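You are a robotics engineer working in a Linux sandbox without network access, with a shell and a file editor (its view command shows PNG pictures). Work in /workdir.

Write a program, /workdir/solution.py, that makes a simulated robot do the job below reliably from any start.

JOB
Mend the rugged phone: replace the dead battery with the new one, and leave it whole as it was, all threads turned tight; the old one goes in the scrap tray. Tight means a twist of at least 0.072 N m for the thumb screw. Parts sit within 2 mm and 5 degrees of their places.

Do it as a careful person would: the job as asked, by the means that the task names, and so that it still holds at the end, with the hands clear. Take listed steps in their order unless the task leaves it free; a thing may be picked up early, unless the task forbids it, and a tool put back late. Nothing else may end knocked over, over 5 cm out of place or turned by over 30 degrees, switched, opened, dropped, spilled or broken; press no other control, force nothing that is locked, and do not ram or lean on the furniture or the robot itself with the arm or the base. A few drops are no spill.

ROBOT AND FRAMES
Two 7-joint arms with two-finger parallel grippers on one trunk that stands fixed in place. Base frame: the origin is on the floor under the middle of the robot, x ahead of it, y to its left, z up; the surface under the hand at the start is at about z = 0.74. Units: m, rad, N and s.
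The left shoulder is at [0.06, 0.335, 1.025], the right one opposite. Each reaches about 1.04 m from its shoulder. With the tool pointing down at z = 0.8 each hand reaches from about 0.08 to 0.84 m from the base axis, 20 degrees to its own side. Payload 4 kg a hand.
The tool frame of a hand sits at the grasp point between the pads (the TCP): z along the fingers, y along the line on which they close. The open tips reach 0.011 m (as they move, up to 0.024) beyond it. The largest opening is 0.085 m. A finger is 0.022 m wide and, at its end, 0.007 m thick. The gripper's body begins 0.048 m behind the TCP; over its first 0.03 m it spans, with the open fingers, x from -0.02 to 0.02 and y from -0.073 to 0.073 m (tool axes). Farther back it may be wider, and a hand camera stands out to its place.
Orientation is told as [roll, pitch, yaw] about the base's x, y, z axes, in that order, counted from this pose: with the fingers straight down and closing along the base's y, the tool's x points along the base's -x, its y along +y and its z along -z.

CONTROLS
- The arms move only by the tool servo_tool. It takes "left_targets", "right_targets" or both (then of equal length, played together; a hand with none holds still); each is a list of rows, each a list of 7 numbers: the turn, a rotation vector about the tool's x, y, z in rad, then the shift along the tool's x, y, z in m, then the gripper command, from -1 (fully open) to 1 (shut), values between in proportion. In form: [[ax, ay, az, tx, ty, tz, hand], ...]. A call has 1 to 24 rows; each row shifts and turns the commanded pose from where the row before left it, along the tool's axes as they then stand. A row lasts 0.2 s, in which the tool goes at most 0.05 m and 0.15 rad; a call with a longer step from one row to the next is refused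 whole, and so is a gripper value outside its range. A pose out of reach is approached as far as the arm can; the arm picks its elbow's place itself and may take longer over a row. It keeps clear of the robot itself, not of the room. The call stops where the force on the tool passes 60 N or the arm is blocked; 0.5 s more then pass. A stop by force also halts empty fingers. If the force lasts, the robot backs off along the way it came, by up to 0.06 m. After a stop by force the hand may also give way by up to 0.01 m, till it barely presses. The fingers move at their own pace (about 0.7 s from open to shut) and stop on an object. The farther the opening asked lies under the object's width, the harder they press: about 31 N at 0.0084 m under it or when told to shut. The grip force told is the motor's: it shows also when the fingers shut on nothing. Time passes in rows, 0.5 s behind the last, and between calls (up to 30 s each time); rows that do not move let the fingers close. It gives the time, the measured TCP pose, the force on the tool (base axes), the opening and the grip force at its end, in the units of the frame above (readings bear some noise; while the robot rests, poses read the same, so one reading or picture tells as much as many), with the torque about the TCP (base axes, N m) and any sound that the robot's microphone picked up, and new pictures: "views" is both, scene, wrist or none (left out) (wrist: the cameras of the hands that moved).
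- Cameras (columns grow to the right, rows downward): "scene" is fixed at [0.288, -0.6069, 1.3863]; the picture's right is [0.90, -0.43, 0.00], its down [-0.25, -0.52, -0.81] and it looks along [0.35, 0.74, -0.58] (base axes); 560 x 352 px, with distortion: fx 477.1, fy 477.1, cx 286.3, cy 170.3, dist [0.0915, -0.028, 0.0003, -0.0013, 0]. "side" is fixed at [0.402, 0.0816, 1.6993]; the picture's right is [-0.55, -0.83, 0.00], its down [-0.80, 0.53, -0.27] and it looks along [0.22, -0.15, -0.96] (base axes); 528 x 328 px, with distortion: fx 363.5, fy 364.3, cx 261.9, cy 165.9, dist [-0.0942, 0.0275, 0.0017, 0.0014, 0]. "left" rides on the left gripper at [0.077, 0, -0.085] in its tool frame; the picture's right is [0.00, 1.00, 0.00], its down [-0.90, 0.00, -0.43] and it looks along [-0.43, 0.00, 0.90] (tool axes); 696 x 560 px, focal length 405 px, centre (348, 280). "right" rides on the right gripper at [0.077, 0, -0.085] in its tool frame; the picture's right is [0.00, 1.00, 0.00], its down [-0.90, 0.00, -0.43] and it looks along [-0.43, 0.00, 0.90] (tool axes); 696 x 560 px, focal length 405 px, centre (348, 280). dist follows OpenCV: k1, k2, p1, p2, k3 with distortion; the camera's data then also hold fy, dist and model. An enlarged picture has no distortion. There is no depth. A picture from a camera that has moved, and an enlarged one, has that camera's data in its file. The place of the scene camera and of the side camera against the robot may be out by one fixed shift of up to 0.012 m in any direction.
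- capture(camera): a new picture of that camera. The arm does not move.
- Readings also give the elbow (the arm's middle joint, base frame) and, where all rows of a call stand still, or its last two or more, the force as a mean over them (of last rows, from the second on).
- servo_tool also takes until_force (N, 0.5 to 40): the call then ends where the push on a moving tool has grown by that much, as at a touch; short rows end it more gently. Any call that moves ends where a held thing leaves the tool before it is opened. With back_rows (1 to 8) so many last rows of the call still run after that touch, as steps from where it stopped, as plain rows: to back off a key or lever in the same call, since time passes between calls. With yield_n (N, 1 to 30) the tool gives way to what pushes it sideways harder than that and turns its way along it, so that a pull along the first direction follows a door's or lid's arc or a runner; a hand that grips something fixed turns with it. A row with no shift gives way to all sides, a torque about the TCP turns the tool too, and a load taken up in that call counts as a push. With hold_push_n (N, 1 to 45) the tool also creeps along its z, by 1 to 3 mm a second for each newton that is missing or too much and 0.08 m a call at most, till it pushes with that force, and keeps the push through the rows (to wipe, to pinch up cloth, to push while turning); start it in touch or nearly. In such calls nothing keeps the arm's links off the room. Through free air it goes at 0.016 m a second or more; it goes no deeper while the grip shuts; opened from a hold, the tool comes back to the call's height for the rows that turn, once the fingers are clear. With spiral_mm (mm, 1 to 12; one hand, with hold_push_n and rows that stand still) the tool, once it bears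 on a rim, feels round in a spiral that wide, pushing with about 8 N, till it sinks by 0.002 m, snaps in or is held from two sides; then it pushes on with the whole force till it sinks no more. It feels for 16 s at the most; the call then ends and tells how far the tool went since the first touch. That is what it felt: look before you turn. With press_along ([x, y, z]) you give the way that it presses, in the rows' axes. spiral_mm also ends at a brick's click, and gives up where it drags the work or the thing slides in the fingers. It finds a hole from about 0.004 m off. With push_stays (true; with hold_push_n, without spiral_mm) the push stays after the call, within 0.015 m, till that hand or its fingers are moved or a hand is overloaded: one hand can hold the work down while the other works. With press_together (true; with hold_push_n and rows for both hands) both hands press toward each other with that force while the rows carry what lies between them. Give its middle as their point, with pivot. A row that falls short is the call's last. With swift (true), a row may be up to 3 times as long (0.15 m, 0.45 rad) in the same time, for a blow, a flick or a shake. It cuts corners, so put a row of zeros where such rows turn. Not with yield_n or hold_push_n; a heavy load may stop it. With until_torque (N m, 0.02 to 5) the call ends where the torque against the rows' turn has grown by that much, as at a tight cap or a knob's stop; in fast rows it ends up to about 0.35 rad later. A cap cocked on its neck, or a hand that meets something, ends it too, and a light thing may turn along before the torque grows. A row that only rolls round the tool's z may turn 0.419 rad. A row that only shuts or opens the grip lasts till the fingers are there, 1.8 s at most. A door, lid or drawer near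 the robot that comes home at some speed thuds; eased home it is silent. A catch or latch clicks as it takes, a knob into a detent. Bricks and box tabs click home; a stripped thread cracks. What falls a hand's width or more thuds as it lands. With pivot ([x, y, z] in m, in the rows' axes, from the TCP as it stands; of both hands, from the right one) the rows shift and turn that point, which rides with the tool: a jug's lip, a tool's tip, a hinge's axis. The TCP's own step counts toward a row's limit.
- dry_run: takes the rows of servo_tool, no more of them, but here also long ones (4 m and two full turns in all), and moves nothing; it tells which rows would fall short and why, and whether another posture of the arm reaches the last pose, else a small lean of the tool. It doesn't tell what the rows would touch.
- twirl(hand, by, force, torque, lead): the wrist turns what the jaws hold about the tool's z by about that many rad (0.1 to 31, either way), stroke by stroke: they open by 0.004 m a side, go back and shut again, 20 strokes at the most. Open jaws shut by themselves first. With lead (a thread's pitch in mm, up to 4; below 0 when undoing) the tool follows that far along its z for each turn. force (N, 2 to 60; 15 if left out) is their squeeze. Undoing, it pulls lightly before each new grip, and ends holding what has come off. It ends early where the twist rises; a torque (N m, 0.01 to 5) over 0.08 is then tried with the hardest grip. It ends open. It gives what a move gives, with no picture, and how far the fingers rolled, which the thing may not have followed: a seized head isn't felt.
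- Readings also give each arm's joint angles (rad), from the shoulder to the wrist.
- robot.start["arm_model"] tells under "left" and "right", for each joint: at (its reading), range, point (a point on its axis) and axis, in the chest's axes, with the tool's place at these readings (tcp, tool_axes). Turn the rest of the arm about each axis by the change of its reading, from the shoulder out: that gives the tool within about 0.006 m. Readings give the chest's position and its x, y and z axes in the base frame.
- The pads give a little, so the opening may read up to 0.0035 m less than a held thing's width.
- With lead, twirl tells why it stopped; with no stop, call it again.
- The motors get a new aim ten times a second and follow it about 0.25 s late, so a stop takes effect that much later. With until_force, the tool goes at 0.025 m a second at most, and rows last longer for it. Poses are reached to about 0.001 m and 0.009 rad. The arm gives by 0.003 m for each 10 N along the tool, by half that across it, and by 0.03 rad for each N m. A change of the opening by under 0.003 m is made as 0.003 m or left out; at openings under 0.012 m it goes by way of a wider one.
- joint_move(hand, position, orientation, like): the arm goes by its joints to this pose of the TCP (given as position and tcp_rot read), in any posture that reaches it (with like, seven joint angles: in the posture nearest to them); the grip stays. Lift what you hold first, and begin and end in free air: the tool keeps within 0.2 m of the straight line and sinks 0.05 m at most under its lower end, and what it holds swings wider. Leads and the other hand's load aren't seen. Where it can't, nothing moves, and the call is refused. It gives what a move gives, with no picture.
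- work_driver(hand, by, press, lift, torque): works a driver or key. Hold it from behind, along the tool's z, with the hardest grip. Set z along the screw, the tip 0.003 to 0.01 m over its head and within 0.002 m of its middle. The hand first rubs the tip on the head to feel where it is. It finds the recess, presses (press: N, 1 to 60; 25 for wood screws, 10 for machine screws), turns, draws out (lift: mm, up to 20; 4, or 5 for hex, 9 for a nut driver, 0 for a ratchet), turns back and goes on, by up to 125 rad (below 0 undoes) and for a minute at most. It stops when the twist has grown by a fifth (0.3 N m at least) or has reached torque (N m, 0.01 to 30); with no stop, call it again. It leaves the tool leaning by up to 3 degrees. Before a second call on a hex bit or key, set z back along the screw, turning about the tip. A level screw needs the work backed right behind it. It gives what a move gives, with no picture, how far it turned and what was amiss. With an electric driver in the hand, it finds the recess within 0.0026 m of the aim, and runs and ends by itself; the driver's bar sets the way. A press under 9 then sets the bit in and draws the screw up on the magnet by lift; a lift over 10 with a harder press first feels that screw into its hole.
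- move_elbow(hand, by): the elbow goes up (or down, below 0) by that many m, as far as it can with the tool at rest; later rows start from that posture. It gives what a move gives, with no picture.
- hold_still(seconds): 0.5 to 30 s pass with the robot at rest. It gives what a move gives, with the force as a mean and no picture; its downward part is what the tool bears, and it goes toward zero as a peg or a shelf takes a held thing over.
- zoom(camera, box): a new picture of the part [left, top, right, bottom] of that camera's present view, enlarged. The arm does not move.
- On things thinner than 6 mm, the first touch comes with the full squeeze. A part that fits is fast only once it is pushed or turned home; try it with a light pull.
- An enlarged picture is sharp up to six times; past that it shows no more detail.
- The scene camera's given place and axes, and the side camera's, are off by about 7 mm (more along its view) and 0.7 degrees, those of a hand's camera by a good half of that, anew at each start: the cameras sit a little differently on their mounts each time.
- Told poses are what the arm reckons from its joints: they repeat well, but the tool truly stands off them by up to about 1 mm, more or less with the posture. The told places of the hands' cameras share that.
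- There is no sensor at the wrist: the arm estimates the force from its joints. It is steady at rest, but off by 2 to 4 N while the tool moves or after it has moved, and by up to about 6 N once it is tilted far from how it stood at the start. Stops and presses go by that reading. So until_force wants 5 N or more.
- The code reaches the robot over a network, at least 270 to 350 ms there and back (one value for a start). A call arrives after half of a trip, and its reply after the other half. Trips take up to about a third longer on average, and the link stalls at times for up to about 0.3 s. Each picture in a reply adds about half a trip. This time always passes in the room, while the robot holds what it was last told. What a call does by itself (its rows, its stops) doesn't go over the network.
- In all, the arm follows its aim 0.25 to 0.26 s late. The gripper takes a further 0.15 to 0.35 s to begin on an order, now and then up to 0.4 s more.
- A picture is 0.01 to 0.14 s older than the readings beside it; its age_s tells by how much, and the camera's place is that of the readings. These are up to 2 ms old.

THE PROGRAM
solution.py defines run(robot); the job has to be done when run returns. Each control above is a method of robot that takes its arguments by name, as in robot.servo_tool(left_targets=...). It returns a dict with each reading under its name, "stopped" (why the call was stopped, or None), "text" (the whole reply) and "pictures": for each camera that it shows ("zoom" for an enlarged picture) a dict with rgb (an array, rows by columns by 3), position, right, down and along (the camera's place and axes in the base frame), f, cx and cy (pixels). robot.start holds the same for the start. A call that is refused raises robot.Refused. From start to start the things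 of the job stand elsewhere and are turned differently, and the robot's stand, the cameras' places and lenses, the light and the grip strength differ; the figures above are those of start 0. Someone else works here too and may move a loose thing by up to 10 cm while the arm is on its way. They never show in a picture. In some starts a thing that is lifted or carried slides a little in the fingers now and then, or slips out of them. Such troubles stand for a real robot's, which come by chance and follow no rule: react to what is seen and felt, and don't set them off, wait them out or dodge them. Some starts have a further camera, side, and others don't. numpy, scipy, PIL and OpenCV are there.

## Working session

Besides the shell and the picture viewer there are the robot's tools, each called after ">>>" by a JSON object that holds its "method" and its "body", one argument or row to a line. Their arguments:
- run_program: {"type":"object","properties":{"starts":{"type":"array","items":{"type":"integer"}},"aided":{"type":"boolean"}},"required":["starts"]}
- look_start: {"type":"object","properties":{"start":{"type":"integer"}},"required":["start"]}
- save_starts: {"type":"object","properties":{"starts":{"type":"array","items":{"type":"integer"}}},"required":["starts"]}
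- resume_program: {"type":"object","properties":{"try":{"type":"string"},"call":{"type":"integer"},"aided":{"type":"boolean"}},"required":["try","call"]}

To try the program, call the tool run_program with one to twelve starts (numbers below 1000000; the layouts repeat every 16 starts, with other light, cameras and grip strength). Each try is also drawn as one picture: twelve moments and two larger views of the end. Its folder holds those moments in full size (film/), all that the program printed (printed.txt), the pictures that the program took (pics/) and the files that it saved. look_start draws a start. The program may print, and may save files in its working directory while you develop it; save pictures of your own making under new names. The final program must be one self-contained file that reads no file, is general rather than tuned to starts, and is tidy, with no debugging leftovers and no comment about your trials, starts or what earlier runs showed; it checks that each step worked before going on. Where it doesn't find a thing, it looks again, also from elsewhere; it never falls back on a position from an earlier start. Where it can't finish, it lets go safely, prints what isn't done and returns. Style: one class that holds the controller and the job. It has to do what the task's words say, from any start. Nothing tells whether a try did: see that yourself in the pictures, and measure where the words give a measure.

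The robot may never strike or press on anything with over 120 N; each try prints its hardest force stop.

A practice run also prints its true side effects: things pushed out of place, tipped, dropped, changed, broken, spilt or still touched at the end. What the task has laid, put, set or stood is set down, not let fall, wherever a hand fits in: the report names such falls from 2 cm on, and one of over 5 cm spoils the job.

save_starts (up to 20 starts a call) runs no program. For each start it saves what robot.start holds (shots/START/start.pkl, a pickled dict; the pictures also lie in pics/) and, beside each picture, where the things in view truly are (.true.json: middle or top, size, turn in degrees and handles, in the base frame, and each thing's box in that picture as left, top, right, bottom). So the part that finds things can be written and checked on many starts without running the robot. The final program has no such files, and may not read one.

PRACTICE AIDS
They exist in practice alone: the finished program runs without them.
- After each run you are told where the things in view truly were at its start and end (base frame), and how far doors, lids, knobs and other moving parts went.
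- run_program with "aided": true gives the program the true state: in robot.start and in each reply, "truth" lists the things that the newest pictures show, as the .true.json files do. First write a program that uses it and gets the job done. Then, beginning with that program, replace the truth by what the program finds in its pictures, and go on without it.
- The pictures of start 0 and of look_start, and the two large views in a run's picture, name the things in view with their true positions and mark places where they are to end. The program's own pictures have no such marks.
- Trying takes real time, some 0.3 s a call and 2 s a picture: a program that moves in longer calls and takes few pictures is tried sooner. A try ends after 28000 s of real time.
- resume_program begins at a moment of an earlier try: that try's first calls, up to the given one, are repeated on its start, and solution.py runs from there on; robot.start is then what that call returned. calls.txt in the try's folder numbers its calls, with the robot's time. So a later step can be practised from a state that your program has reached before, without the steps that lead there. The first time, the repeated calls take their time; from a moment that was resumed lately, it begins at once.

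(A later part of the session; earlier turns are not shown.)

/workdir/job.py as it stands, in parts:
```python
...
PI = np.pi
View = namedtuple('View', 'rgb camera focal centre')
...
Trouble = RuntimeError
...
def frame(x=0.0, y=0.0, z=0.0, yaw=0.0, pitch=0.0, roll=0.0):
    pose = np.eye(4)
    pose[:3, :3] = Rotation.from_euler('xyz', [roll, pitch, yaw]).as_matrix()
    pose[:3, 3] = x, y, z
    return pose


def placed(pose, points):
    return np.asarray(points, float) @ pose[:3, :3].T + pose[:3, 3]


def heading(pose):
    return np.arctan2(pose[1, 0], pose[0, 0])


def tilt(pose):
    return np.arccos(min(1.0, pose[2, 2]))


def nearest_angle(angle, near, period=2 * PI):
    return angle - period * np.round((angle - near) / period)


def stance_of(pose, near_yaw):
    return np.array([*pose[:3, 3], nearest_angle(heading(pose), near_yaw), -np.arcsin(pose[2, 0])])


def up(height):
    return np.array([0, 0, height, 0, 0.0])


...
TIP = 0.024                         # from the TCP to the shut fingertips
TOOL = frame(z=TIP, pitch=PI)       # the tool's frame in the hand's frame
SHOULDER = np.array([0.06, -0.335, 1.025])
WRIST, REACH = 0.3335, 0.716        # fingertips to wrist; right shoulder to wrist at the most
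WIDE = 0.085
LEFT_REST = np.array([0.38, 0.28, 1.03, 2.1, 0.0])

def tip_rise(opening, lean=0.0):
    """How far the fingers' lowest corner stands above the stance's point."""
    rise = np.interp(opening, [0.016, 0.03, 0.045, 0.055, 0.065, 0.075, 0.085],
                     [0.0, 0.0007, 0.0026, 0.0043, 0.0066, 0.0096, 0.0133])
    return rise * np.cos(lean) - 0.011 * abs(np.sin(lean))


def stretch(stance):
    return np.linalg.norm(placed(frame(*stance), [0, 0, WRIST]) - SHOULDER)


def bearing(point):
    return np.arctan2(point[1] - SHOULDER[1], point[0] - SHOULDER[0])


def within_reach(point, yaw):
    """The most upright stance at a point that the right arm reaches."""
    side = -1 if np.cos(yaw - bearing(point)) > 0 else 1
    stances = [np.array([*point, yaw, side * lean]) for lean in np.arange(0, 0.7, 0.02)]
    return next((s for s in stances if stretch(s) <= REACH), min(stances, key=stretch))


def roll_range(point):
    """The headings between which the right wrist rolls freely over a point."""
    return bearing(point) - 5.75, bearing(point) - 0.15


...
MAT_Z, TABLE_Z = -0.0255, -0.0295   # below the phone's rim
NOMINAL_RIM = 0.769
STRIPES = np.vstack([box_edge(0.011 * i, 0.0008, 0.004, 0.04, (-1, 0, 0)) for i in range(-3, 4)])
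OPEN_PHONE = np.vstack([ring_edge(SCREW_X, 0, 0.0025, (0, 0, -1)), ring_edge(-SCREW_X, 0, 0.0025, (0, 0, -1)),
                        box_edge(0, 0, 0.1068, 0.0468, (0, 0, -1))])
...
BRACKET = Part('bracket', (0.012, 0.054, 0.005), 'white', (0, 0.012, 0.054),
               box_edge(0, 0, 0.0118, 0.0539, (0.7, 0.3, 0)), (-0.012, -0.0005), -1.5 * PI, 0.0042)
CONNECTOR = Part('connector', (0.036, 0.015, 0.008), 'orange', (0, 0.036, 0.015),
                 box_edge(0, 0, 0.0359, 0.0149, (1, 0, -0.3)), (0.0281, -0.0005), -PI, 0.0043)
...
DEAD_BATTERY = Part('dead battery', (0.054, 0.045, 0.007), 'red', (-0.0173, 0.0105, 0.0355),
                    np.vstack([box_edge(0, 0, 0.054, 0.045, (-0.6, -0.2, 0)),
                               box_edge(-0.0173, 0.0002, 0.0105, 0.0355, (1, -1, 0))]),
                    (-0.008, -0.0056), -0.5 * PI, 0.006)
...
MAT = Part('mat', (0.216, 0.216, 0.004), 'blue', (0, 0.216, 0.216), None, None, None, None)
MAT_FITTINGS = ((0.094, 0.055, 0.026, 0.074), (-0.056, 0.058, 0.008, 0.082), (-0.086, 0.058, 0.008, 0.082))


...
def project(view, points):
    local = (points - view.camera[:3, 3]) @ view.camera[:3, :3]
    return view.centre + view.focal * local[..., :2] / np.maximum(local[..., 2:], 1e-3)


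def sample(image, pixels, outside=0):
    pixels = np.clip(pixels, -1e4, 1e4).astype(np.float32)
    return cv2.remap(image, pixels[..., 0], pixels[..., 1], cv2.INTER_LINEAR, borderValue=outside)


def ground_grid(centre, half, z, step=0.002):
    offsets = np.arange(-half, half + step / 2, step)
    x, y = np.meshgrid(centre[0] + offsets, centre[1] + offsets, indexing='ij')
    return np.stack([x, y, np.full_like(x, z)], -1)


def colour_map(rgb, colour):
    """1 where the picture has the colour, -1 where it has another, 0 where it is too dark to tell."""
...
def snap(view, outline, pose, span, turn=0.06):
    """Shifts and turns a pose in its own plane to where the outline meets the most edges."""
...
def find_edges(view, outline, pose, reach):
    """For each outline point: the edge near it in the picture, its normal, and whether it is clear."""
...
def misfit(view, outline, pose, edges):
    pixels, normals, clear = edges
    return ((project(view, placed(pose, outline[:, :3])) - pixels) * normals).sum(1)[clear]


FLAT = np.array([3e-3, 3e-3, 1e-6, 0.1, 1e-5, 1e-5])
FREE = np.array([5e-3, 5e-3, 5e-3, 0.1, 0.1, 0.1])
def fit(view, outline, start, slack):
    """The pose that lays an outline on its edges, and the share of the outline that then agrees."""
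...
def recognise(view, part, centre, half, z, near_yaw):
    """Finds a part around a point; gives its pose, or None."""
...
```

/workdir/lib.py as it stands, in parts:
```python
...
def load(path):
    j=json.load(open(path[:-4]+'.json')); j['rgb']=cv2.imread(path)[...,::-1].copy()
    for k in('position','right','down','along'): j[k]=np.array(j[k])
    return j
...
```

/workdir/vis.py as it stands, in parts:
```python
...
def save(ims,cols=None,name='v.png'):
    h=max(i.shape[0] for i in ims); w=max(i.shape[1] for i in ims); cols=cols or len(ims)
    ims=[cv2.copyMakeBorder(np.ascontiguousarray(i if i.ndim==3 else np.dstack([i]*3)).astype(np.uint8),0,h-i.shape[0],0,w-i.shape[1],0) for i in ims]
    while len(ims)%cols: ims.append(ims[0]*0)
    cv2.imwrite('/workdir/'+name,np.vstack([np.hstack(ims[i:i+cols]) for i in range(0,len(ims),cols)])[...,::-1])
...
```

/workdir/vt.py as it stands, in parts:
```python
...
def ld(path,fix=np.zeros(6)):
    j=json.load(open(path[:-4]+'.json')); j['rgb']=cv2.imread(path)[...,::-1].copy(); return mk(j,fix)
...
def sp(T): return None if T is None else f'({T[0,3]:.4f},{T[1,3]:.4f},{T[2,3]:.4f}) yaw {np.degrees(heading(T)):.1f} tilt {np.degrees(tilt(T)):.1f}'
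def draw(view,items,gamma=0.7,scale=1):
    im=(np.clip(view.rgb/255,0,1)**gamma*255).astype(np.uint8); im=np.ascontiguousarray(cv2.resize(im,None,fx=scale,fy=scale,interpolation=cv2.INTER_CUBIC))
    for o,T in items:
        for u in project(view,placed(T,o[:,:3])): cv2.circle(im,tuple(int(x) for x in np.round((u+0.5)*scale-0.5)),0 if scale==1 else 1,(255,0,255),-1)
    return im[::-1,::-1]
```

View /workdir/v.png

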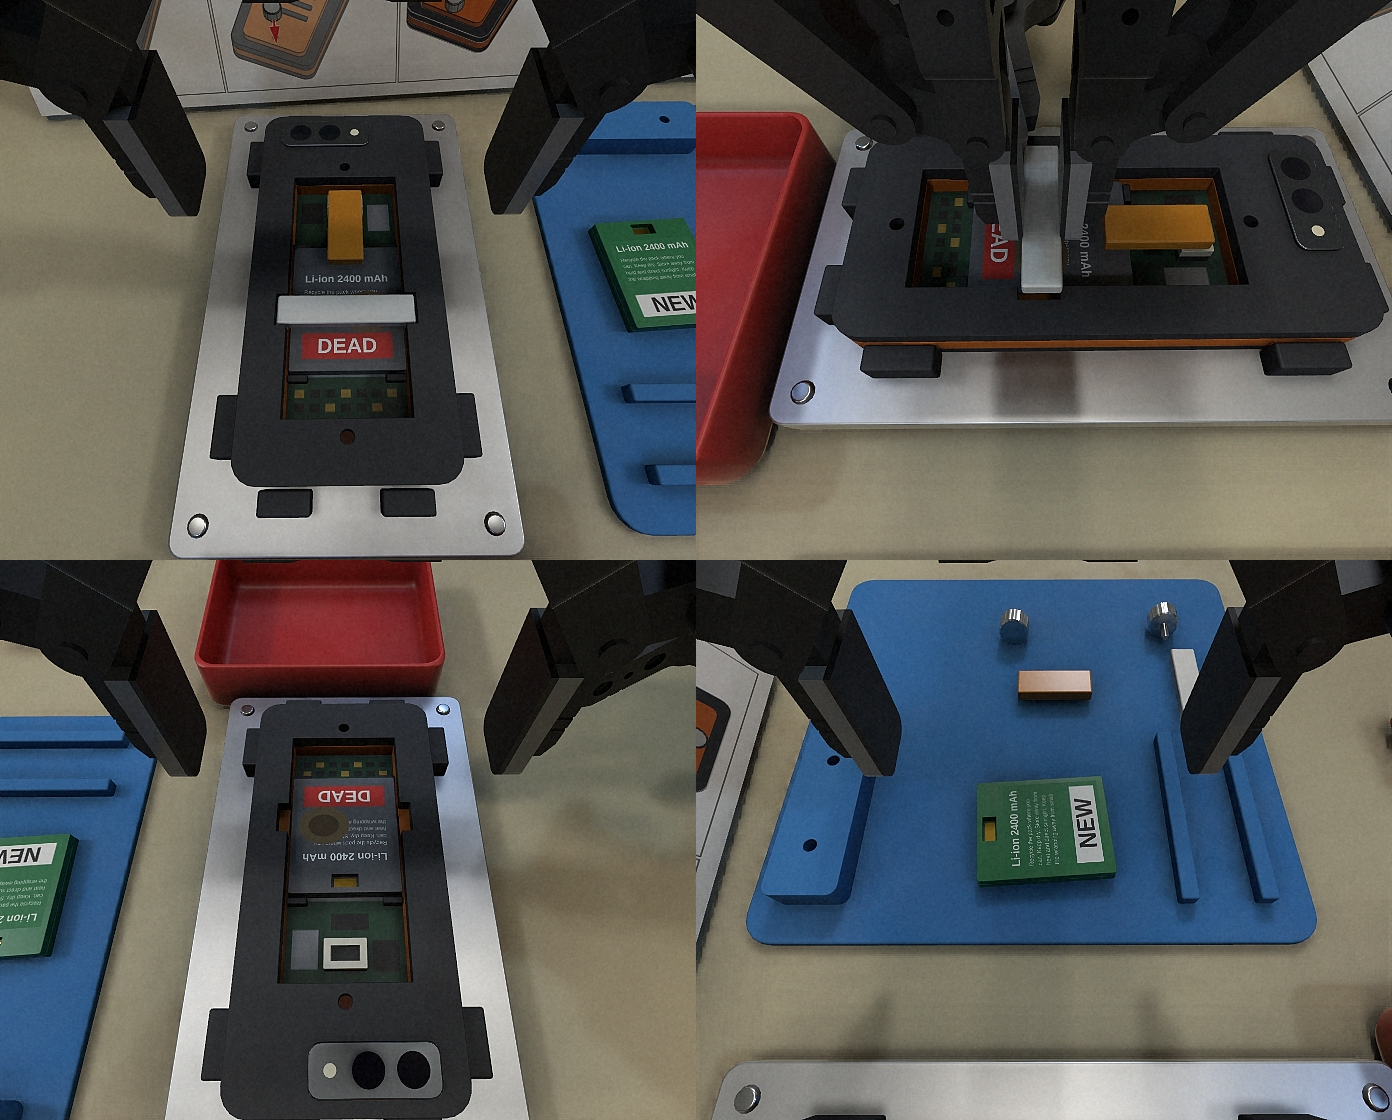

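```bash
cd /workdir && cat runs/016_start4/solution.py; cat runs/022_start4/solution.py; tail -n 25 runs/022_start4/printed.txt | cut -c1-260; cat runs/021_start0/solution.py; cat runs/021_start0/pics/287_right.json; cat runs/021_start0/printed.txt | cut -c1-220 | head -70
```

```text
import sys; sys.path.insert(0,'/workdir')
from lib import *
def run(robot):
    a=A(robot)
    a.cap()
    T={t['name']:t for t in a.tr}; T.update({t['name']:t for t in robot.start['truth']})
    C=np.array(T['back cover']['centre']); B=np.array(T['new battery']['centre'])
    still=[[0,0,0,0,0,0,-1]]
    def shot(p,y0,y1):
        yawto(a,p,y0,0,y1,0); a.send(still); a.cap()
    p=np.array([C[0]-0.02,C[1]-0.005,0.84])
    shot([C[0]-0.12,C[1]-0.1,0.98],0,0)
    shot(p+[-0.03,-0.05,0.04],0,0)
    shot(p,0,0)
    shot(p,0,-1.57)
    shot(p,-1.57,-3.14)
    shot(p,-3.14,-4.71)
    shot(p+[-0.04,0.0,0.0],-4.71,-1.57)
    a.move([p[0],p[1],0.81],w=0.0); a.send([[0,0,0,0,0,0,1]]); a.cap()
    a.move([p[0],p[1],0.79],step=0.0015,until_force=5)
    a.move(p+[0,0,0.02],w=0.085)
    shot([C[0]-0.03,C[1]-0.19,0.88],-1.57,0)
    shot([C[0]+0.03,C[1]-0.16,0.83],0,0)
    shot([C[0]+0.0,C[1]-0.16,0.83],0,-1.57)
import sys; sys.path.insert(0,'/workdir')
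from lib import *
def run(robot):
    a=A(robot); a.log=lambda *x,**k:None
    def msg():
        r=a.last; return (r['stopped'] or '')[:60],[l[:170] for l in r["text"].split("\n") if 'reach' in l or 'leant' in l]
    def L(t): print(t,a.last['left_position'],a.last['left_elbow'],a.last['left_joint angles'],*msg())
    T={t['name']:t for t in robot.start['truth']}
    C=np.array(T['back cover']['centre']); C[2]=0.769+0.017
    yaw=np.radians(132); Ln=-np.radians(60); R=lean_ori(yaw,Ln)
    tip=C+[-0.022,0.027,0]; P=tip-R[:,2]*0.0238+R[:,0]*0.011
    yawto(a,C+[0,-0.16,0.08],0,0,-1.5*np.pi,0,w=0.021)
    yawto(a,P+[-0.08,0.05,0.16],0,0,yaw,0,w=0.0,h='left'); L('a')
    yawto(a,P+[-0.03,0.03,0.06],yaw,0,yaw,Ln,w=0.0,h='left'); L('b')
    a.move(P,h='left',still=1); L('c')
    a.call('move_elbow',hand='left',by=0.05); L('e')
    for x,y0,y1,ln in ((-0.012,-1.5*np.pi,-1.5*np.pi,0),(0.028,-1.5*np.pi,-np.pi,-0.12*(reach(C+[0.028,0,0.02],ori())>0.70))):
        G=C+[x,0,0.020]
        yawto(a,G+[0,-0.1,0.03],y0,0,y1,ln); a.move(G+[0,0,0.02]); a.move(G,step=0.005,still=1)
        print('R',round(reach(G,lean_ori(y1,ln)),3),*msg()); out=[]
        aim=G.copy()
        for i in range(5):
            e=G-a.pose()[0]; out.append((e*1e3).round(1).tolist()); aim[:2]+=e[:2]
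            p,Q=a.c['right']; g=a.g['right']; top=aim+[0,0,0.005]
            a.send(a.rows(p,Q,top,Q,g)+a.rows(top,Q,aim,Q,g,step=0.0018)+[[0,0,0,0,0,0,g]])
        print(out)
        a.move(G+[0,0,0.02]); a.move(G+[0,-0.1,0.03])
    a.move(P+[-0.03,0.03,0.06],h='left'); L('f')
    yawto(a,[0.38,0.25,1.05],yaw,Ln,yaw,0,w=0.0,h='left'); L('g')
a [0.6074, 0.0174, 0.9672] [0.3032, 0.0913, 1.272] [0.799, 0.93, 0.857, 0.817, -0.656, 1.6, 0.62]  []
b [0.6573, -0.0014, 0.8675] [0.324, 0.139, 1.2912] [0.644, 0.878, 0.508, 1.902, -2.311, 0.949, 2.47]  []
c [0.687, -0.0327, 0.8072] [0.354, 0.11, 1.2308] [0.658, 1.052, 0.483, 1.756, -2.423, 0.942, 2.477]  []
e [0.6871, -0.0322, 0.8073] [0.3751, 0.1619, 1.2471] [0.504, 1.009, 0.239, 1.751, -2.435, 0.822, 2.662]  ['left hand out of reach, approached as far as the arm can: row 1']
R 0.705  []
[[0.0, 0.6, 0.3], [-0.7, 0.1, 0.2], [0.9, -0.1, 0.5], [-0.2, 0.1, -0.1], [-0.4, 0.0, 0.2]]
R 0.707  []
[[0.0, 0.7, 0.1], [-0.3, -0.4, -0.2], [-0.4, 0.2, -0.6], [0.1, -0.3, -0.4], [0.4, -0.4, -0.5]]
f [0.6567, -0.0014, 0.8672] [0.341, 0.1919, 1.306] [0.475, 0.834, 0.246, 1.904, -2.356, 0.817, 2.646]  []
g [0.3799, 0.25, 1.0504] [0.0821, 0.3089, 1.4449] [1.009, 0.059, 0.822, 1.801, -0.044, 1.297, 0.658]  []
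import sys; sys.path.insert(0,'/workdir')
from lib import *
def run(robot):
    a=A(robot); a.c['right']=(a.c['right'][0],ori(0,0,-np.pi)); 
    def still(n=1): return a.send([[0,0,0,0,0,0,a.g['right']]]*n,tag='still')
    a.rel([0,0,0.02],h='left',step=0.01); a.rel([-0.1,0.25,0.12],h='left')
    D=np.array([0.6628,-0.0200,0.80])
    yawto(a,D+[0.0,0,0.03],-np.pi,0,-np.pi,0,w=0.085); still(); a.cap()
    yawto(a,D+[0,0,0.02],-np.pi,0,-np.pi/2,0,w=0.085); still(); a.cap()
    a.settle(D+[0,0,-0.008],w=0.063,still=1); a.cap()
    a.move(D+[0,0,-0.03],step=0.0015,until_force=5)
    a.rel([0,0,0.0028],still=1); a.cap()
    a.grip(0.044); a.cap()
    for i in range(3):
        a.rel([0,0,0.003],still=1)
    a.rel([0,0,0.025],still=1); a.cap(); a.ptruth('dead','phone')
    a.move([0.516,-0.033,0.815],still=1); a.cap()
    a.rel([0,0,-0.04]); a.rel([0,0,-0.02],step=0.0015,until_force=5)
    a.grip(0.065); a.rel([0,0,0.06],still=1); a.cap(); a.ptruth('dead')
    a.move(D+[0,0,0.025],w=0.085,still=1); a.cap()
    yawto(a,D+[0.01,0,0.025],-np.pi/2,0,0,0); still(); a.cap()
    yawto(a,D+[0.0,0,0.025],0,0,-np.pi,0); still(); a.cap()
    yawto(a,[0.684,-0.166,0.81],-np.pi,0,-np.pi/2,0); still(); a.cap(); a.ptruth('new')
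{"position": [0.7413, -0.02, 0.9138], "right": [0.0006, -1.0, -0.0028], "down": [-0.9008, -0.0018, 0.4343], "along": [-0.4343, 0.0023, -0.9008], "f": 405.3, "cx": 348.0, "cy": 280.0, "age_s": 0.036}[1] move t=443.3 p=[0.6411, 0.0235, 0.7937] r=[-0.005, 1.081, 1.829] F=[-1.2, -0.9, 2.1] T=[0.53, -0.2, -0.05] w=0.0 gf=25.0  
[2] move t=444.8 p=[0.6193, 0.0701, 0.8199] r=[-0.007, 1.082, 1.826] F=[-1.4, -0.3, 1.8] T=[0.58, -0.19, 0.1] w=0.0 gf=24.9 stopped in row 4 (left hand): the arm was blocked (upper arm on something o ['the left upper arm
[3] yawto t=446.7 p=[0.6625, -0.02, 0.8293] r=[0.003, -0.005, 3.14] F=[-0.7, -1.6, 0.8] T=[0.23, -0.26, 0.03] w=0.0847 gf=0.0  ['the left upper arm leant on something, up to 10 N', 'stops so far: 1']
[4] still t=447.8 p=[0.6627, -0.02, 0.8295] r=[-0.002, -0.005, 3.142] F=[-1.1, -2.2, 0.9] T=[0.33, -0.34, -0.04] w=0.0847 gf=0.0  ['the left upper arm leant on something, up to 6 N', 'stops so far: 1']
[6] yawto t=450.6 p=[0.6633, -0.0206, 0.82] r=[-0.007, 0.002, -1.567] F=[1.0, 1.0, 0.2] T=[-0.1, 0.06, -0.1] w=0.0847 gf=0.0  ['the left upper arm leant on something, up to 8 N', 'stops so far: 1']
[7] still t=451.6 p=[0.663, -0.0204, 0.8197] r=[-0.007, 0.0, -1.569] F=[1.1, 1.0, 0.1] T=[-0.09, 0.08, -0.11] w=0.0847 gf=0.0  ['the left upper arm leant on something, up to 6 N', 'stops so far: 1']
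[9] move t=453.4 p=[0.6627, -0.0203, 0.7913] r=[-0.007, 0.0, -1.569] F=[-1.2, -0.4, 0.3] T=[0.12, -0.32, -0.06] w=0.0629 gf=0.0  ['the left upper arm leant on something, up to 8 N', 'stops so far: 1']
[10] trim t=454.4 p=[0.6629, -0.0202, 0.7918] r=[-0.007, 0.0, -1.569] F=[-1.3, -0.4, 0.3] T=[0.12, -0.34, -0.06] w=0.0629 gf=0.2  ['the left upper arm leant on something, up to 6 N', 'stops so far: 1']
[12] move t=458.9 p=[0.6628, -0.0201, 0.7749] r=[-0.002, 0.001, -1.569] F=[-1.8, -0.8, -0.1] T=[0.11, -0.33, -0.04] w=0.0629 gf=0.0 stopped in row 15 (right hand): the force on the tool changed by as much as ['the left u
[13] move t=460.2 p=[0.6627, -0.0205, 0.7775] r=[-0.002, 0.001, -1.571] F=[-1.8, -0.8, -0.7] T=[0.05, -0.48, 0.01] w=0.0629 gf=0.0  ['the left upper arm leant on something, up to 7 N', 'stops so far: 1']
[15] grip 0.044 t=462.1 p=[0.6622, -0.0203, 0.7784] r=[-0.003, 0.001, -1.571] F=[-3.2, -0.2, -0.9] T=[0.07, -0.47, -0.04] w=0.054 gf=29.5  ['the left upper arm leant on something, up to 7 N', 'stops so far: 1']
[17] move t=463.9 p=[0.6621, -0.0199, 0.7801] r=[-0.003, 0.0, -1.571] F=[-3.7, -1.0, -2.1] T=[0.11, -0.37, -0.08] w=0.054 gf=29.2  ['the left upper arm leant on something, up to 7 N', 'stops so far: 1']
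[18] move t=465.2 p=[0.6629, -0.0205, 0.7839] r=[-0.002, 0.001, -1.571] F=[-1.9, -0.1, -1.8] T=[-0.1, -0.39, -0.07] w=0.054 gf=29.5  ['the left upper arm leant on something, up to 7 N', 'stops so far: 1']
[19] move t=466.4 p=[0.6627, -0.0205, 0.786] r=[-0.002, 0.001, -1.571] F=[-2.8, -0.5, -1.5] T=[0.04, -0.51, -0.17] w=0.054 gf=29.3  ['the left upper arm leant on something, up to 8 N', 'stops so far: 1']
[20] move t=467.6 p=[0.6626, -0.0196, 0.812] r=[-0.002, 0.001, -1.569] F=[-0.4, -0.5, -0.9] T=[0.11, -0.22, 0.06] w=0.054 gf=29.5  ['the left upper arm leant on something, up to 9 N', 'stops so far: 1']
     dead battery [0.663, -0.02, 0.794] [0.045, 0.054, 0.007] -90.0 0 [0.79, 0.798]
     rugged phone [0.679, -0.02, 0.762] [0.078, 0.166, 0.02] -90.0 0 [0.752, 0.771]
[22] move t=470.2 p=[0.5161, -0.033, 0.8152] r=[-0.003, 0.001, -1.571] F=[-2.8, 0.2, -1.2] T=[0.02, -0.53, 0.14] w=0.054 gf=29.4  ['the left upper arm leant on something, up to 10 N', 'stops so far: 1']
[24] move t=472.1 p=[0.5155, -0.0327, 0.7751] r=[-0.002, 0.001, -1.569] F=[-0.9, -0.9, -1.2] T=[0.25, -0.19, 0.06] w=0.054 gf=29.0  ['the left upper arm leant on something, up to 9 N', 'stops so far: 1']
[25] move t=475.0 p=[0.516, -0.0329, 0.7655] r=[-0.003, 0.001, -1.571] F=[-0.9, 0.2, -0.4] T=[0.03, -0.24, 0.07] w=0.054 gf=29.2 stopped in row 10 (right hand): the force on the tool changed by as much as ['the left uppe
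[26] grip 0.065 t=476.4 p=[0.5159, -0.0331, 0.7656] r=[-0.003, 0.001, -1.571] F=[-0.8, 0.1, -0.8] T=[0.0, -0.26, 0.07] w=0.0655 gf=0.1  ['the left upper arm leant on something, up to 8 N', 'stops so far: 1']
[27] move t=477.8 p=[0.5163, -0.0328, 0.8258] r=[-0.002, 0.003, -1.571] F=[-1.2, -1.6, -0.3] T=[0.1, -0.31, -0.14] w=0.0655 gf=0.0  ['the left upper arm leant on something, up to 9 N', 'stops so far: 1']
     dead battery [0.516, -0.033, 0.747] [0.045, 0.054, 0.007] -90.0 0 [0.744, 0.751]
[29] move t=480.2 p=[0.6624, -0.019, 0.8249] r=[-0.005, 0.0, -1.567] F=[-1.4, -0.2, -1.0] T=[0.01, -0.25, 0.11] w=0.0852 gf=0.1  ['the left upper arm leant on something, up to 9 N', 'stops so far: 1']
[31] yawto t=483.2 p=[0.6719, -0.0192, 0.8244] r=[-0.002, -0.002, 0.007] F=[-1.9, 0.5, 0.2] T=[-0.1, -0.53, 0.18] w=0.0852 gf=0.1  ['the left upper arm leant on something, up to 6 N', 'stops so far: 1']
[32] still t=484.3 p=[0.672, -0.0199, 0.8246] r=[0.0, 0.0, 0.004] F=[-1.6, 0.8, 0.0] T=[-0.17, -0.42, 0.14] w=0.0852 gf=0.0  ['the left upper arm leant on something, up to 5 N', 'stops so far: 1']
[34] yawto t=488.2 p=[0.6625, -0.0194, 0.8247] r=[-0.003, 0.0, 3.138] F=[-1.3, 0.0, -1.0] T=[0.09, -0.26, 0.04] w=0.0852 gf=0.1  ['the left upper arm leant on something, up to 5 N', 'stops so far: 1']
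[35] still t=489.2 p=[0.6629, -0.0194, 0.8247] r=[-0.002, 0.0, -3.14] F=[-1.2, -0.4, 0.2] T=[0.14, -0.28, 0.11] w=0.0852 gf=0.0  ['the left upper arm leant on something, up to 5 N', 'stops so far: 1']
[37] yawto t=492.3 p=[0.6838, -0.1658, 0.8101] r=[-0.002, -0.003, -1.565] F=[-1.2, 0.2, -2.3] T=[0.17, -0.21, 0.14] w=0.0852 gf=0.1  ['the left upper arm leant on something, up to 9 N', 'stops so far: 1']
[38] still t=493.4 p=[0.6839, -0.1655, 0.8104] r=[-0.002, -0.003, -1.567] F=[-1.1, 0.1, -2.2] T=[0.14, -0.22, 0.08] w=0.0852 gf=0.1  ['the left upper arm leant on something, up to 5 N', 'stops so far: 1']
     new battery [0.683, -0.166, 0.747] [0.045, 0.054, 0.007] -86.0 0 [0.744, 0.751]
```

```bash
cd /workdir && python3 - <<'EOF'
s=open('job.py').read()
s=s.replace("""WIDE = 0.085
""","""CAMERA, SIGHT = np.array([-0.077, 0, 0.109]), np.array([0.43, 0, -0.903])
WIDE = 0.085
""")
s=s.replace('''def roll_range(point):
    """The headings between which the right wrist rolls freely over a point."""
    return bearing(point) - 5.75, bearing(point) - 0.15
''','''def drawn_in(stance):
    """A stance, pulled level toward the right shoulder as far as the arm's reach needs."""
    wrist = placed(frame(*stance), [0, 0, WRIST]) - SHOULDER
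    excess = max(0.0, 1 - np.sqrt(REACH ** 2 - wrist[2] ** 2) / np.linalg.norm(wrist[:2]))
    return stance - np.r_[excess * wrist[:2], 0, 0, 0]


def roll_range(point):
    """The headings between which the right wrist rolls freely over a point."""
    return bearing(point) - 5.75, bearing(point) - 0.15


def line(start, goal, step, turn=0.14):
    """Stances from start (left out) to goal, at most a step and a turn apart."""
    change = goal - start
    count = max((np.linalg.norm(change[:3]) + TIP * abs(change[4])) / step, np.linalg.norm(change[3:]) / turn)
    return list(np.linspace(start, goal, int(count) + 2)[1:])


def stroke_on(axis):
    """The stances of one stroke round an upright screw, by rising heading; the tips end at axis."""
    strokes = []
    for lean in (0, 0.2, 0.25, 0.3, 0.35, 0.4, 0.45):
        aside = 0.005 if lean else 0.0
        stances = [np.array([axis[0] - aside * np.cos(yaw), axis[1] - aside * np.sin(yaw),
                             axis[2] - tip_rise(0.016, lean), yaw, lean])
                   for yaw in np.arange(*roll_range(axis), 0.147 if lean else 0.399)]
        strokes.append([stance for stance in stances if stretch(stance + up(0.004)) <= REACH])
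        if len(strokes[-1]) >= 15:
            break
    return max(strokes, key=len)
''')
s=s.replace("""MAT_FITTINGS = ((0.094, 0.055, 0.026, 0.074), (-0.056, 0.058, 0.008, 0.082), (-0.086, 0.058, 0.008, 0.082))
""","")
s+='''

def free_spots(view, centre, half, z, size, colour, count):
    """Separate places of a given size where nothing lies; those of the colour and near the centre first."""
    grid = ground_grid(centre, half, z)
    pixels = project(view, grid)
    soft = cv2.GaussianBlur(np.log(view.rgb + 20), (0, 0), 1.5)
    slope = np.hypot(*np.gradient(soft, axis=(0, 1))).max(-1).astype(np.float32)
    ground = np.maximum(colour_map(view.rgb, 'blue'), colour_map(view.rgb, 'table'))
    taken = (sample(slope, pixels, 1) > 0.03) | (sample(ground, pixels) < 0.5)
    other = sample(colour_map(view.rgb, colour), pixels) < 0.5
    window = (int(size[1] / 0.002), int(size[0] / 0.002))
    cost = (cv2.blur(30 * taken + 0.3 * other, window, borderType=cv2.BORDER_REPLICATE)
            + np.linalg.norm(grid[..., :2] - centre[:2], axis=-1))
    spots = []
    for _ in range(count):
        spots.append(grid[np.unravel_index(cost.argmin(), cost.shape)])
        cost[(abs(grid - spots[-1])[..., :2] < 0.85 * np.array(size)).all(-1)] = np.inf
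    return spots


def corrected(view, fix):
    return view._replace(camera=view.camera @ frame(*fix))


def calibrate(views, poses, z):
    """The hand camera's mounting error and the cover's pose, from views of its stripes at height z."""
    scale = np.array([1e-3] * 3 + [3e-3] * 3 + [1e-3, 1e-3, 3e-3, 1e-4])
    edges = [find_edges(view, STRIPES, pose, 2) for view, pose in zip(views, poses)]

    def unpack(unknowns):
        values = unknowns * scale
        outline = STRIPES + np.pad(STRIPES[:, 3:6] * values[9], ((0, 0), (0, 6)))
        return values[:6], frame(*poses[-1][:2, 3] + values[6:8], z, heading(poses[-1]) + values[8]), outline

    def errors(unknowns):
        fix, cover, outline = unpack(unknowns)
        return np.concatenate([misfit(corrected(view, fix), outline, cover, found)
                               for view, found in zip(views, edges)] + [0.1 * unknowns[:6]])

    solved = least_squares(errors, np.zeros(10), loss='soft_l1', f_scale=0.3)
    return *unpack(solved.x)[:2], np.median(abs(solved.fun))


# ---------------------------------------------------------------------------- the job

class Mender:
    """The controller and the job."""

    def __init__(self, robot):
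        self.robot, self.reply = robot, robot.start
        self.opening = {'left': WIDE, 'right': WIDE}
        self.stance, self.aim = {}, {}
        for hand in self.opening:
            self.follow(hand, 0.0)
        self.camera_fix = np.zeros(6)
        self.phone = frame(0.64, -0.05, NOMINAL_RIM)
        self.places = {}            # where each thing was last seen or put
        self.spots = []             # free places to put things down
        self.load = None            # the part in the right hand
        self.held = None            # its pose in the hand's frame
        self.holding_phone = False
        self.clicks = 0

    # ------------------------------------------------------------------------ moving

    def hand_pose(self, hand='right'):
        roll, pitch, yaw = self.reply[hand + '_tcp_rot']
        return frame(*self.reply[hand + '_position'], yaw, pitch, roll) @ frame(z=-TIP)

    def follow(self, hand, near_yaw):
        """Goes on from where the hand really is."""
        self.aim[hand] = self.hand_pose(hand) @ TOOL
        self.stance[hand] = stance_of(self.hand_pose(hand), near_yaw)

    def play(self, steps, hand='right', **options):
        """Runs (stance, opening) pairs as rows; tells whether the arm got through them all."""
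        if abs(self.aim[hand] - frame(*self.stance[hand]) @ TOOL).max() > 3e-4:
            steps = [(self.stance[hand], self.opening[hand])] + steps
        for first in range(0, len(steps), 24):
            batch, rows = steps[first:first + 24], []
            yaws = [self.stance[hand][3]] + [stance[3] for stance, _ in batch]
            for stance, opening in batch:
                change = np.linalg.inv(self.aim[hand]) @ frame(*stance) @ TOOL
                row = np.r_[Rotation.from_matrix(change[:3, :3]).as_rotvec(), change[:3, 3]]
                row = np.where(abs(row) < [3e-4] * 3 + [1e-4] * 3, 0, row.round(4))
                change[:3, :3], change[:3, 3] = Rotation.from_rotvec(row[:3]).as_matrix(), row[3:]
                self.aim[hand] = self.aim[hand] @ change
                rows.append([*row.tolist(), float(np.clip(1 - 2 * opening / WIDE, -1, 1))])
            self.stance[hand], self.opening[hand] = batch[-1]
            self.reply = self.robot.servo_tool(**{hand + '_targets': rows}, **options)
            self.clicks += sum('click' in text for text in self.reply['text'].splitlines() if 'heard' in text)
            short = self.reply['stopped'] or 'out of reach' in self.reply['text']
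            if short or 'hold_push_n' in options:
                self.follow(hand, (min(yaws) + max(yaws)) / 2)
            if short:
                return False
        return True

    def move(self, *path, hand='right', opening=None, step=0.04, turn=0.14, **options):
        """Goes through stances in straight lines, and comes to rest at each."""
        opening = self.opening[hand] if opening is None else opening
        stances = []
        for start, goal in zip((self.stance[hand], *path), path):
            if abs(goal - start).max() > 1e-4 or goal is path[-1]:
                stances += line(start, goal, step, turn) + [goal]
        if hand == 'right':
            stances = [drawn_in(stance) for stance in stances]
        return self.play([(stance, opening) for stance in stances], hand, **options)

    def travel(self, goal, opening=None):
        """Takes the right hand to a stance by a way that clears the things on the table."""
        clear = self.phone[2, 3] + (0.019 if self.load else 0.035)
        here = self.stance['right']
        path = [here + up(max(0, clear - here[2])), goal + up(max(0, clear - goal[2])), goal]
        pace = {} if self.load else dict(step=0.05, turn=0.42, swift=True)
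        if not self.move(*path, opening=opening, **pace) and self.reply['stopped']:
            raise Trouble('the right arm was stopped on its way: ' + self.reply['stopped'])

    def rise(self, height, step=0.004, hand='right'):
        return self.move(self.stance[hand] + up(height), hand=hand, step=step)

    def grip(self, opening, hand='right'):
        self.play([(self.stance[hand], opening)], hand)
        return self.reply[hand + '_width']

    def touch(self, z, hand='right', force=6):
        """Lowers the hand onto something that should stop it at z; gives the height where it ends."""
        height = np.inf
        for _ in range(4):
            goal = self.stance[hand] + up(z - 0.009 - self.stance[hand][2])
            steps = [(stance, self.opening[hand]) for stance in line(self.stance[hand], goal, 0.0018)]
            free = self.play(steps, hand, until_force=force)
            before, height = height, self.hand_pose(hand)[2, 3]
            if free or height < z + 0.001 or height > before - 0.0004:
                break
        return height

    # ------------------------------------------------------------------------ looking

    def picture(self):
        shot = self.robot.capture(camera='right')['pictures']['right']
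        camera = frame(*shot['position'])
        camera[:3, :3] = Rotation.from_matrix(np.array([shot['right'], shot['down'], shot['along']]).T).as_matrix()
        view = View(np.asarray(shot['rgb'], np.float32), camera, shot['f'], np.array([shot['cx'], shot['cy']]) - 0.5)
        return corrected(view, self.camera_fix)

    def look(self, point, yaw, height=0.15):
        """A picture of a point, from the empty right hand's camera at a height above it."""
        hand = np.asarray(point) + placed(frame(yaw=yaw), SIGHT * height / SIGHT[2] - CAMERA)
        hand[2] = max(hand[2], self.phone[2, 3] + 0.015)
        self.travel(np.r_[hand, yaw, 0], WIDE)
        return self.picture()

    def sweep(self, centre, z):
        """Wide views of a place and then of its surroundings, each with the point that it is aimed at."""
        for dx, dy in ((0, 0), (-0.05, -0.15), (-0.05, 0.15), (-0.2, -0.05), (-0.15, -0.3), (-0.2, 0.2)):
            point = np.array([centre[0] + dx, centre[1] + dy, z])
            yield self.look(point, bearing(point) - 0.4, 0.3), point

    def grasp_yaw(self, pose, turn):
        low, high = roll_range(pose[:3, 3])
        return nearest_angle(heading(pose) + turn, np.clip(turn, low + PI / 2, high - PI / 2), PI)

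    def measure(self, part, guess):
        """A close look at a part near where it should be; gives its pose, or None."""
        view = self.look(guess[:3, 3], self.grasp_yaw(guess, part.turn))
        pose, share = fit(view, part.outline, snap(view, part.outline, guess, 0.004), FREE)
        if share < 0.6:
            return recognise(view, part, guess[:3, 3], 0.05, guess[2, 3], heading(guess))
        return pose

    def find(self, part):
        """A part's pose; if it isn't where it was last, it is sought all around."""
        guess = self.places.get(part.name)
        pose = None if guess is None else self.measure(part, guess)
        z = self.phone[2, 3] + MAT_Z + part.size[2]
        views = self.sweep((self.phone if guess is None else guess)[:3, 3], z)
        while pose is None:
            view, point = next(views, (None, None))
            if view is None:
                raise Trouble(f'the {part.name} was not found')
            rough = recognise(view, part, point, 0.2, z, heading(self.phone))
            pose = None if rough is None else self.measure(part, rough)
        self.places[part.name] = pose
        return pose

    def measure_phone(self, yaw):
        """Measures the open phone by its bay and its screw holes; gives the picture."""
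        for turn in (0, 0.4, -0.4):
            view = self.look(self.phone[:3, 3], yaw + turn)
            pose, share = fit(view, OPEN_PHONE, snap(view, OPEN_PHONE, self.phone, 0.002, 0.03), FLAT)
            if share > 0.4:
                self.phone = pose
                return view
        raise Trouble('the open phone was not seen in its jig')

    def seat_of(self, part):
        return self.phone @ frame(part.seat[0], 0, part.seat[1])

    # ------------------------------------------------------------------------ handling

    def take(self, part, pose, turn):
        """Grips a part and lifts it clear; tells whether it is in the hand."""
        yaw = self.grasp_yaw(pose, turn)
        width = part.size[1] if abs(np.cos(turn)) > 0.5 else part.size[0]
        opening = width + 0.009
        if tilt(pose) > LEVEL:
            lean = stance_of(pose @ frame(yaw=yaw - heading(pose)), yaw)[4]
        else:
            pose = frame(*pose[:3, 3], heading(pose))
            lean = max((within_reach(place[:3, 3] + [0, 0, 0.03], yaw)[4] for place in (pose, self.seat_of(part))), key=abs)
        top = np.r_[pose[:3, 3], yaw, lean]
        self.travel(top + up(0.006 - tip_rise(opening, lean)), opening)
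        floor = self.touch(top[2] - part.size[2] - tip_rise(opening, lean)) + tip_rise(opening, lean)
        if tilt(pose) <= LEVEL and abs(floor + part.size[2] - top[2]) < 0.002:
            top[2] = pose[2, 3] = floor + part.size[2]
        tips = max(floor + 0.0007, top[2] - part.depth)
        if tips > top[2] - 0.0025:
            self.rise(0.012)
            return False
        self.move(top + up(tips - top[2] - tip_rise(width, lean)), step=0.002)
        if abs(self.grip(width - 0.009) - width) > 0.003:
            self.grip(opening)
            self.rise(0.012)
            return False
        self.held = np.linalg.inv(self.hand_pose()) @ pose
        self.held[1, 3] = 0
        self.held = np.linalg.inv(self.hand_pose()) @ fit(self.picture(), part.outline, self.hand_pose() @ self.held, FLAT)[0]
        self.load = part
        self.rise(0.008, 0.002)
        return True
'''
s=s.replace("NOMINAL_RIM = 0.769\n","NOMINAL_RIM = 0.769\nLEVEL = 0.06                        # the tilt up to which a part counts as lying flat\n")
open('job.py','w').write(s)
EOF
cat > t4.py <<'EOF'
from vt import *
fx=np.load('fix0.npy')
P=frame(0.6695,-0.0203,0.7695)
ims=[]
for f in ['015_start0/pics/194','015_start0/pics/198','015_start0/pics/201','015_start0/pics/205','020_start0/pics/237','020_start0/pics/250','021_start0/pics/287','021_start0/pics/290','021_start0/pics/313','021_start0/pics/317','021_start0/pics/320']:
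    v=ld(f'runs/{f}_right.png',fx)
    ph,sh=fit(v,OPEN_PHONE,snap(v,OPEN_PHONE,P,0.002,0.03),FLAT)
    print(f,sp(ph),round(sh,2)); it=[(OPEN_PHONE,ph)]
    for part in (BRACKET,CONNECTOR,DEAD_BATTERY):
        g=ph@frame(part.seat[0],0,part.seat[1])
        p,s=fit(v,part.outline,snap(v,part.outline,g,0.004),FREE); p2,s2=fit(v,part.outline,g,FLAT)
        print('     ',part.name,sp(np.linalg.inv(g)@p),round(s,2),'|',sp(np.linalg.inv(g)@p2),round(s2,2))
        if s>0.4: it.append((part.outline,p))
    ims.append(draw(v,it))
vis.save(ims[:6],3)
EOF
python3 t4.py
```

```text
015_start0/pics/194 (0.6706,-0.0196,0.7695) yaw 0.2 tilt 0.0 0.91
      bracket (0.0002,-0.0001,-0.0007) yaw 0.2 tilt 1.2 1.0 | (-0.0001,-0.0000,-0.0000) yaw -0.0 tilt 0.0 1.0
      connector (-0.0008,-0.0000,0.0009) yaw -0.2 tilt 0.5 1.0 | (-0.0003,0.0000,0.0000) yaw -0.1 tilt 0.0 1.0
      dead battery (-0.0038,-0.0010,0.0116) yaw 1.2 tilt 13.5 0.55 | (-0.0002,0.0000,0.0000) yaw 0.1 tilt 0.0 0.39
015_start0/pics/198 (0.6709,-0.0198,0.7695) yaw 0.2 tilt 0.0 0.84
      bracket (-0.0002,-0.0008,-0.0016) yaw 0.0 tilt 1.2 1.0 | (-0.0000,-0.0002,-0.0000) yaw -0.0 tilt 0.0 1.0
      connector (-0.0000,-0.0004,-0.0009) yaw 0.1 tilt 1.2 1.0 | (-0.0002,-0.0000,-0.0000) yaw -0.2 tilt 0.0 1.0
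      dead battery (-0.0003,-0.0054,-0.0016) yaw -0.0 tilt 0.2 0.37 | (-0.0001,-0.0003,-0.0000) yaw -0.1 tilt 0.0 0.33
015_start0/pics/201 (0.6710,-0.0199,0.7695) yaw 0.2 tilt 0.0 0.94
      bracket (-0.0000,0.0001,-0.0009) yaw 0.1 tilt 2.3 1.0 | (0.0001,0.0000,-0.0000) yaw 0.0 tilt 0.0 1.0
      connector (-0.0000,-0.0000,-0.0008) yaw -0.2 tilt 12.3 0.98 | (0.0002,-0.0000,-0.0000) yaw -0.5 tilt 0.0 0.9
      dead battery (-0.0005,0.0020,-0.0022) yaw -0.0 tilt 0.1 0.43 | (-0.0001,-0.0003,-0.0000) yaw -0.1 tilt 0.0 0.32
015_start0/pics/205 (0.6706,-0.0203,0.7695) yaw 0.3 tilt 0.0 0.88
      bracket (-0.0001,0.0005,-0.0010) yaw -0.0 tilt 0.6 1.0 | (-0.0000,0.0001,-0.0000) yaw 0.0 tilt 0.0 1.0
      connector (-0.0001,0.0002,-0.0004) yaw 0.2 tilt 0.2 1.0 | (-0.0002,-0.0000,-0.0000) yaw 0.2 tilt 0.0 1.0
      dead battery (-0.0003,0.0003,-0.0011) yaw -0.4 tilt 1.8 0.41 | (-0.0001,-0.0000,0.0000) yaw 0.1 tilt 0.0 0.44
020_start0/pics/237 (0.6709,-0.0203,0.7695) yaw 0.1 tilt 0.0 0.73
      bracket (0.0009,-0.0026,0.0061) yaw -0.2 tilt 6.3 0.74 | (0.0007,0.0001,0.0000) yaw -0.9 tilt 0.0 0.45
      connector (0.0002,0.0003,-0.0007) yaw 0.2 tilt 1.2 0.96 | (-0.0001,-0.0002,-0.0000) yaw 0.3 tilt 0.0 0.94
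      dead battery (0.0001,0.0018,-0.0002) yaw -1.4 tilt 2.4 0.29 | (-0.0000,-0.0001,0.0000) yaw -0.7 tilt 0.0 0.2
020_start0/pics/250 (0.6712,-0.0201,0.7695) yaw -0.2 tilt 0.0 0.66
      bracket (-0.0009,0.0001,0.0002) yaw -0.6 tilt 2.1 0.24 | (-0.0010,-0.0000,-0.0000) yaw 0.6 tilt 0.0 0.23
      connector (-0.0001,-0.0001,-0.0002) yaw 0.7 tilt 0.7 1.0 | (0.0000,-0.0001,-0.0000) yaw 0.7 tilt 0.0 1.0
      dead battery (0.0006,-0.0006,0.0003) yaw -8.1 tilt 9.1 0.37 | (0.0004,-0.0010,-0.0000) yaw 0.2 tilt 0.0 0.33
021_start0/pics/287 (0.6712,-0.0204,0.7695) yaw 0.1 tilt 0.0 0.93
      bracket (0.0039,-0.0003,-0.0002) yaw 1.1 tilt 4.8 0.32 | (0.0003,0.0000,-0.0000) yaw 0.4 tilt 0.0 0.33
      connector (0.0032,0.0001,0.0043) yaw 0.1 tilt 5.0 0.38 | (0.0003,0.0003,0.0000) yaw -0.4 tilt 0.0 0.23
      dead battery (0.0047,-0.0005,0.0077) yaw 0.3 tilt 1.5 0.61 | (0.0000,-0.0001,0.0000) yaw 0.1 tilt 0.0 0.33
021_start0/pics/290 (0.6710,-0.0201,0.7695) yaw 0.1 tilt 0.0 0.77
      bracket (0.0044,-0.0025,-0.0082) yaw -0.1 tilt 1.6 0.45 | (0.0005,0.0006,0.0000) yaw 0.0 tilt 0.0 0.2
      connector (-0.0004,0.0035,0.0029) yaw -0.4 tilt 9.4 0.48 | (-0.0006,0.0002,0.0000) yaw -1.1 tilt 0.0 0.25
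      dead battery (-0.0001,0.0011,0.0016) yaw 0.5 tilt 4.0 0.42 | (-0.0001,0.0001,0.0000) yaw 0.4 tilt 0.0 0.32
021_start0/pics/313 (0.6709,-0.0201,0.7695) yaw 0.1 tilt 0.0 0.78
      bracket (0.0005,0.0105,0.0099) yaw 0.1 tilt 1.6 0.23 | (-0.0001,0.0006,0.0000) yaw 0.1 tilt 0.0 0.15
      connector (-0.0013,0.0041,0.0027) yaw -0.6 tilt 2.7 0.37 | (-0.0006,-0.0004,0.0000) yaw -0.2 tilt 0.0 0.21
      dead battery (-0.0024,0.0057,0.0084) yaw -2.0 tilt 9.8 0.17 | (0.0004,-0.0005,0.0000) yaw 0.1 tilt 0.0 0.12
021_start0/pics/317 (0.6708,-0.0202,0.7695) yaw 0.1 tilt 0.0 0.91
      bracket (-0.0006,0.0001,-0.0009) yaw 0.4 tilt 10.9 0.29 | (-0.0002,0.0001,-0.0000) yaw 0.5 tilt 0.0 0.23
      connector (-0.0071,-0.0000,0.0048) yaw 0.1 tilt 1.2 0.38 | (-0.0000,-0.0001,0.0000) yaw -0.1 tilt 0.0 0.19
      dead battery (0.0031,0.0000,-0.0023) yaw 0.1 tilt 0.8 0.38 | (-0.0021,-0.0002,-0.0000) yaw 0.1 tilt 0.0 0.29
021_start0/pics/320 (0.6713,-0.0205,0.7695) yaw 0.0 tilt 0.0 0.93
      bracket (0.0028,-0.0000,-0.0012) yaw 0.8 tilt 7.2 0.2 | (0.0005,-0.0000,-0.0000) yaw 0.4 tilt 0.0 0.18
      connector (0.0030,0.0001,0.0050) yaw 0.4 tilt 0.8 0.37 | (0.0004,0.0001,0.0000) yaw -0.6 tilt 0.0 0.21
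      dead battery (-0.0018,0.0001,-0.0023) yaw 0.3 tilt 1.3 0.45 | (-0.0005,-0.0002,-0.0000) yaw 0.1 tilt 0.0 0.34
```

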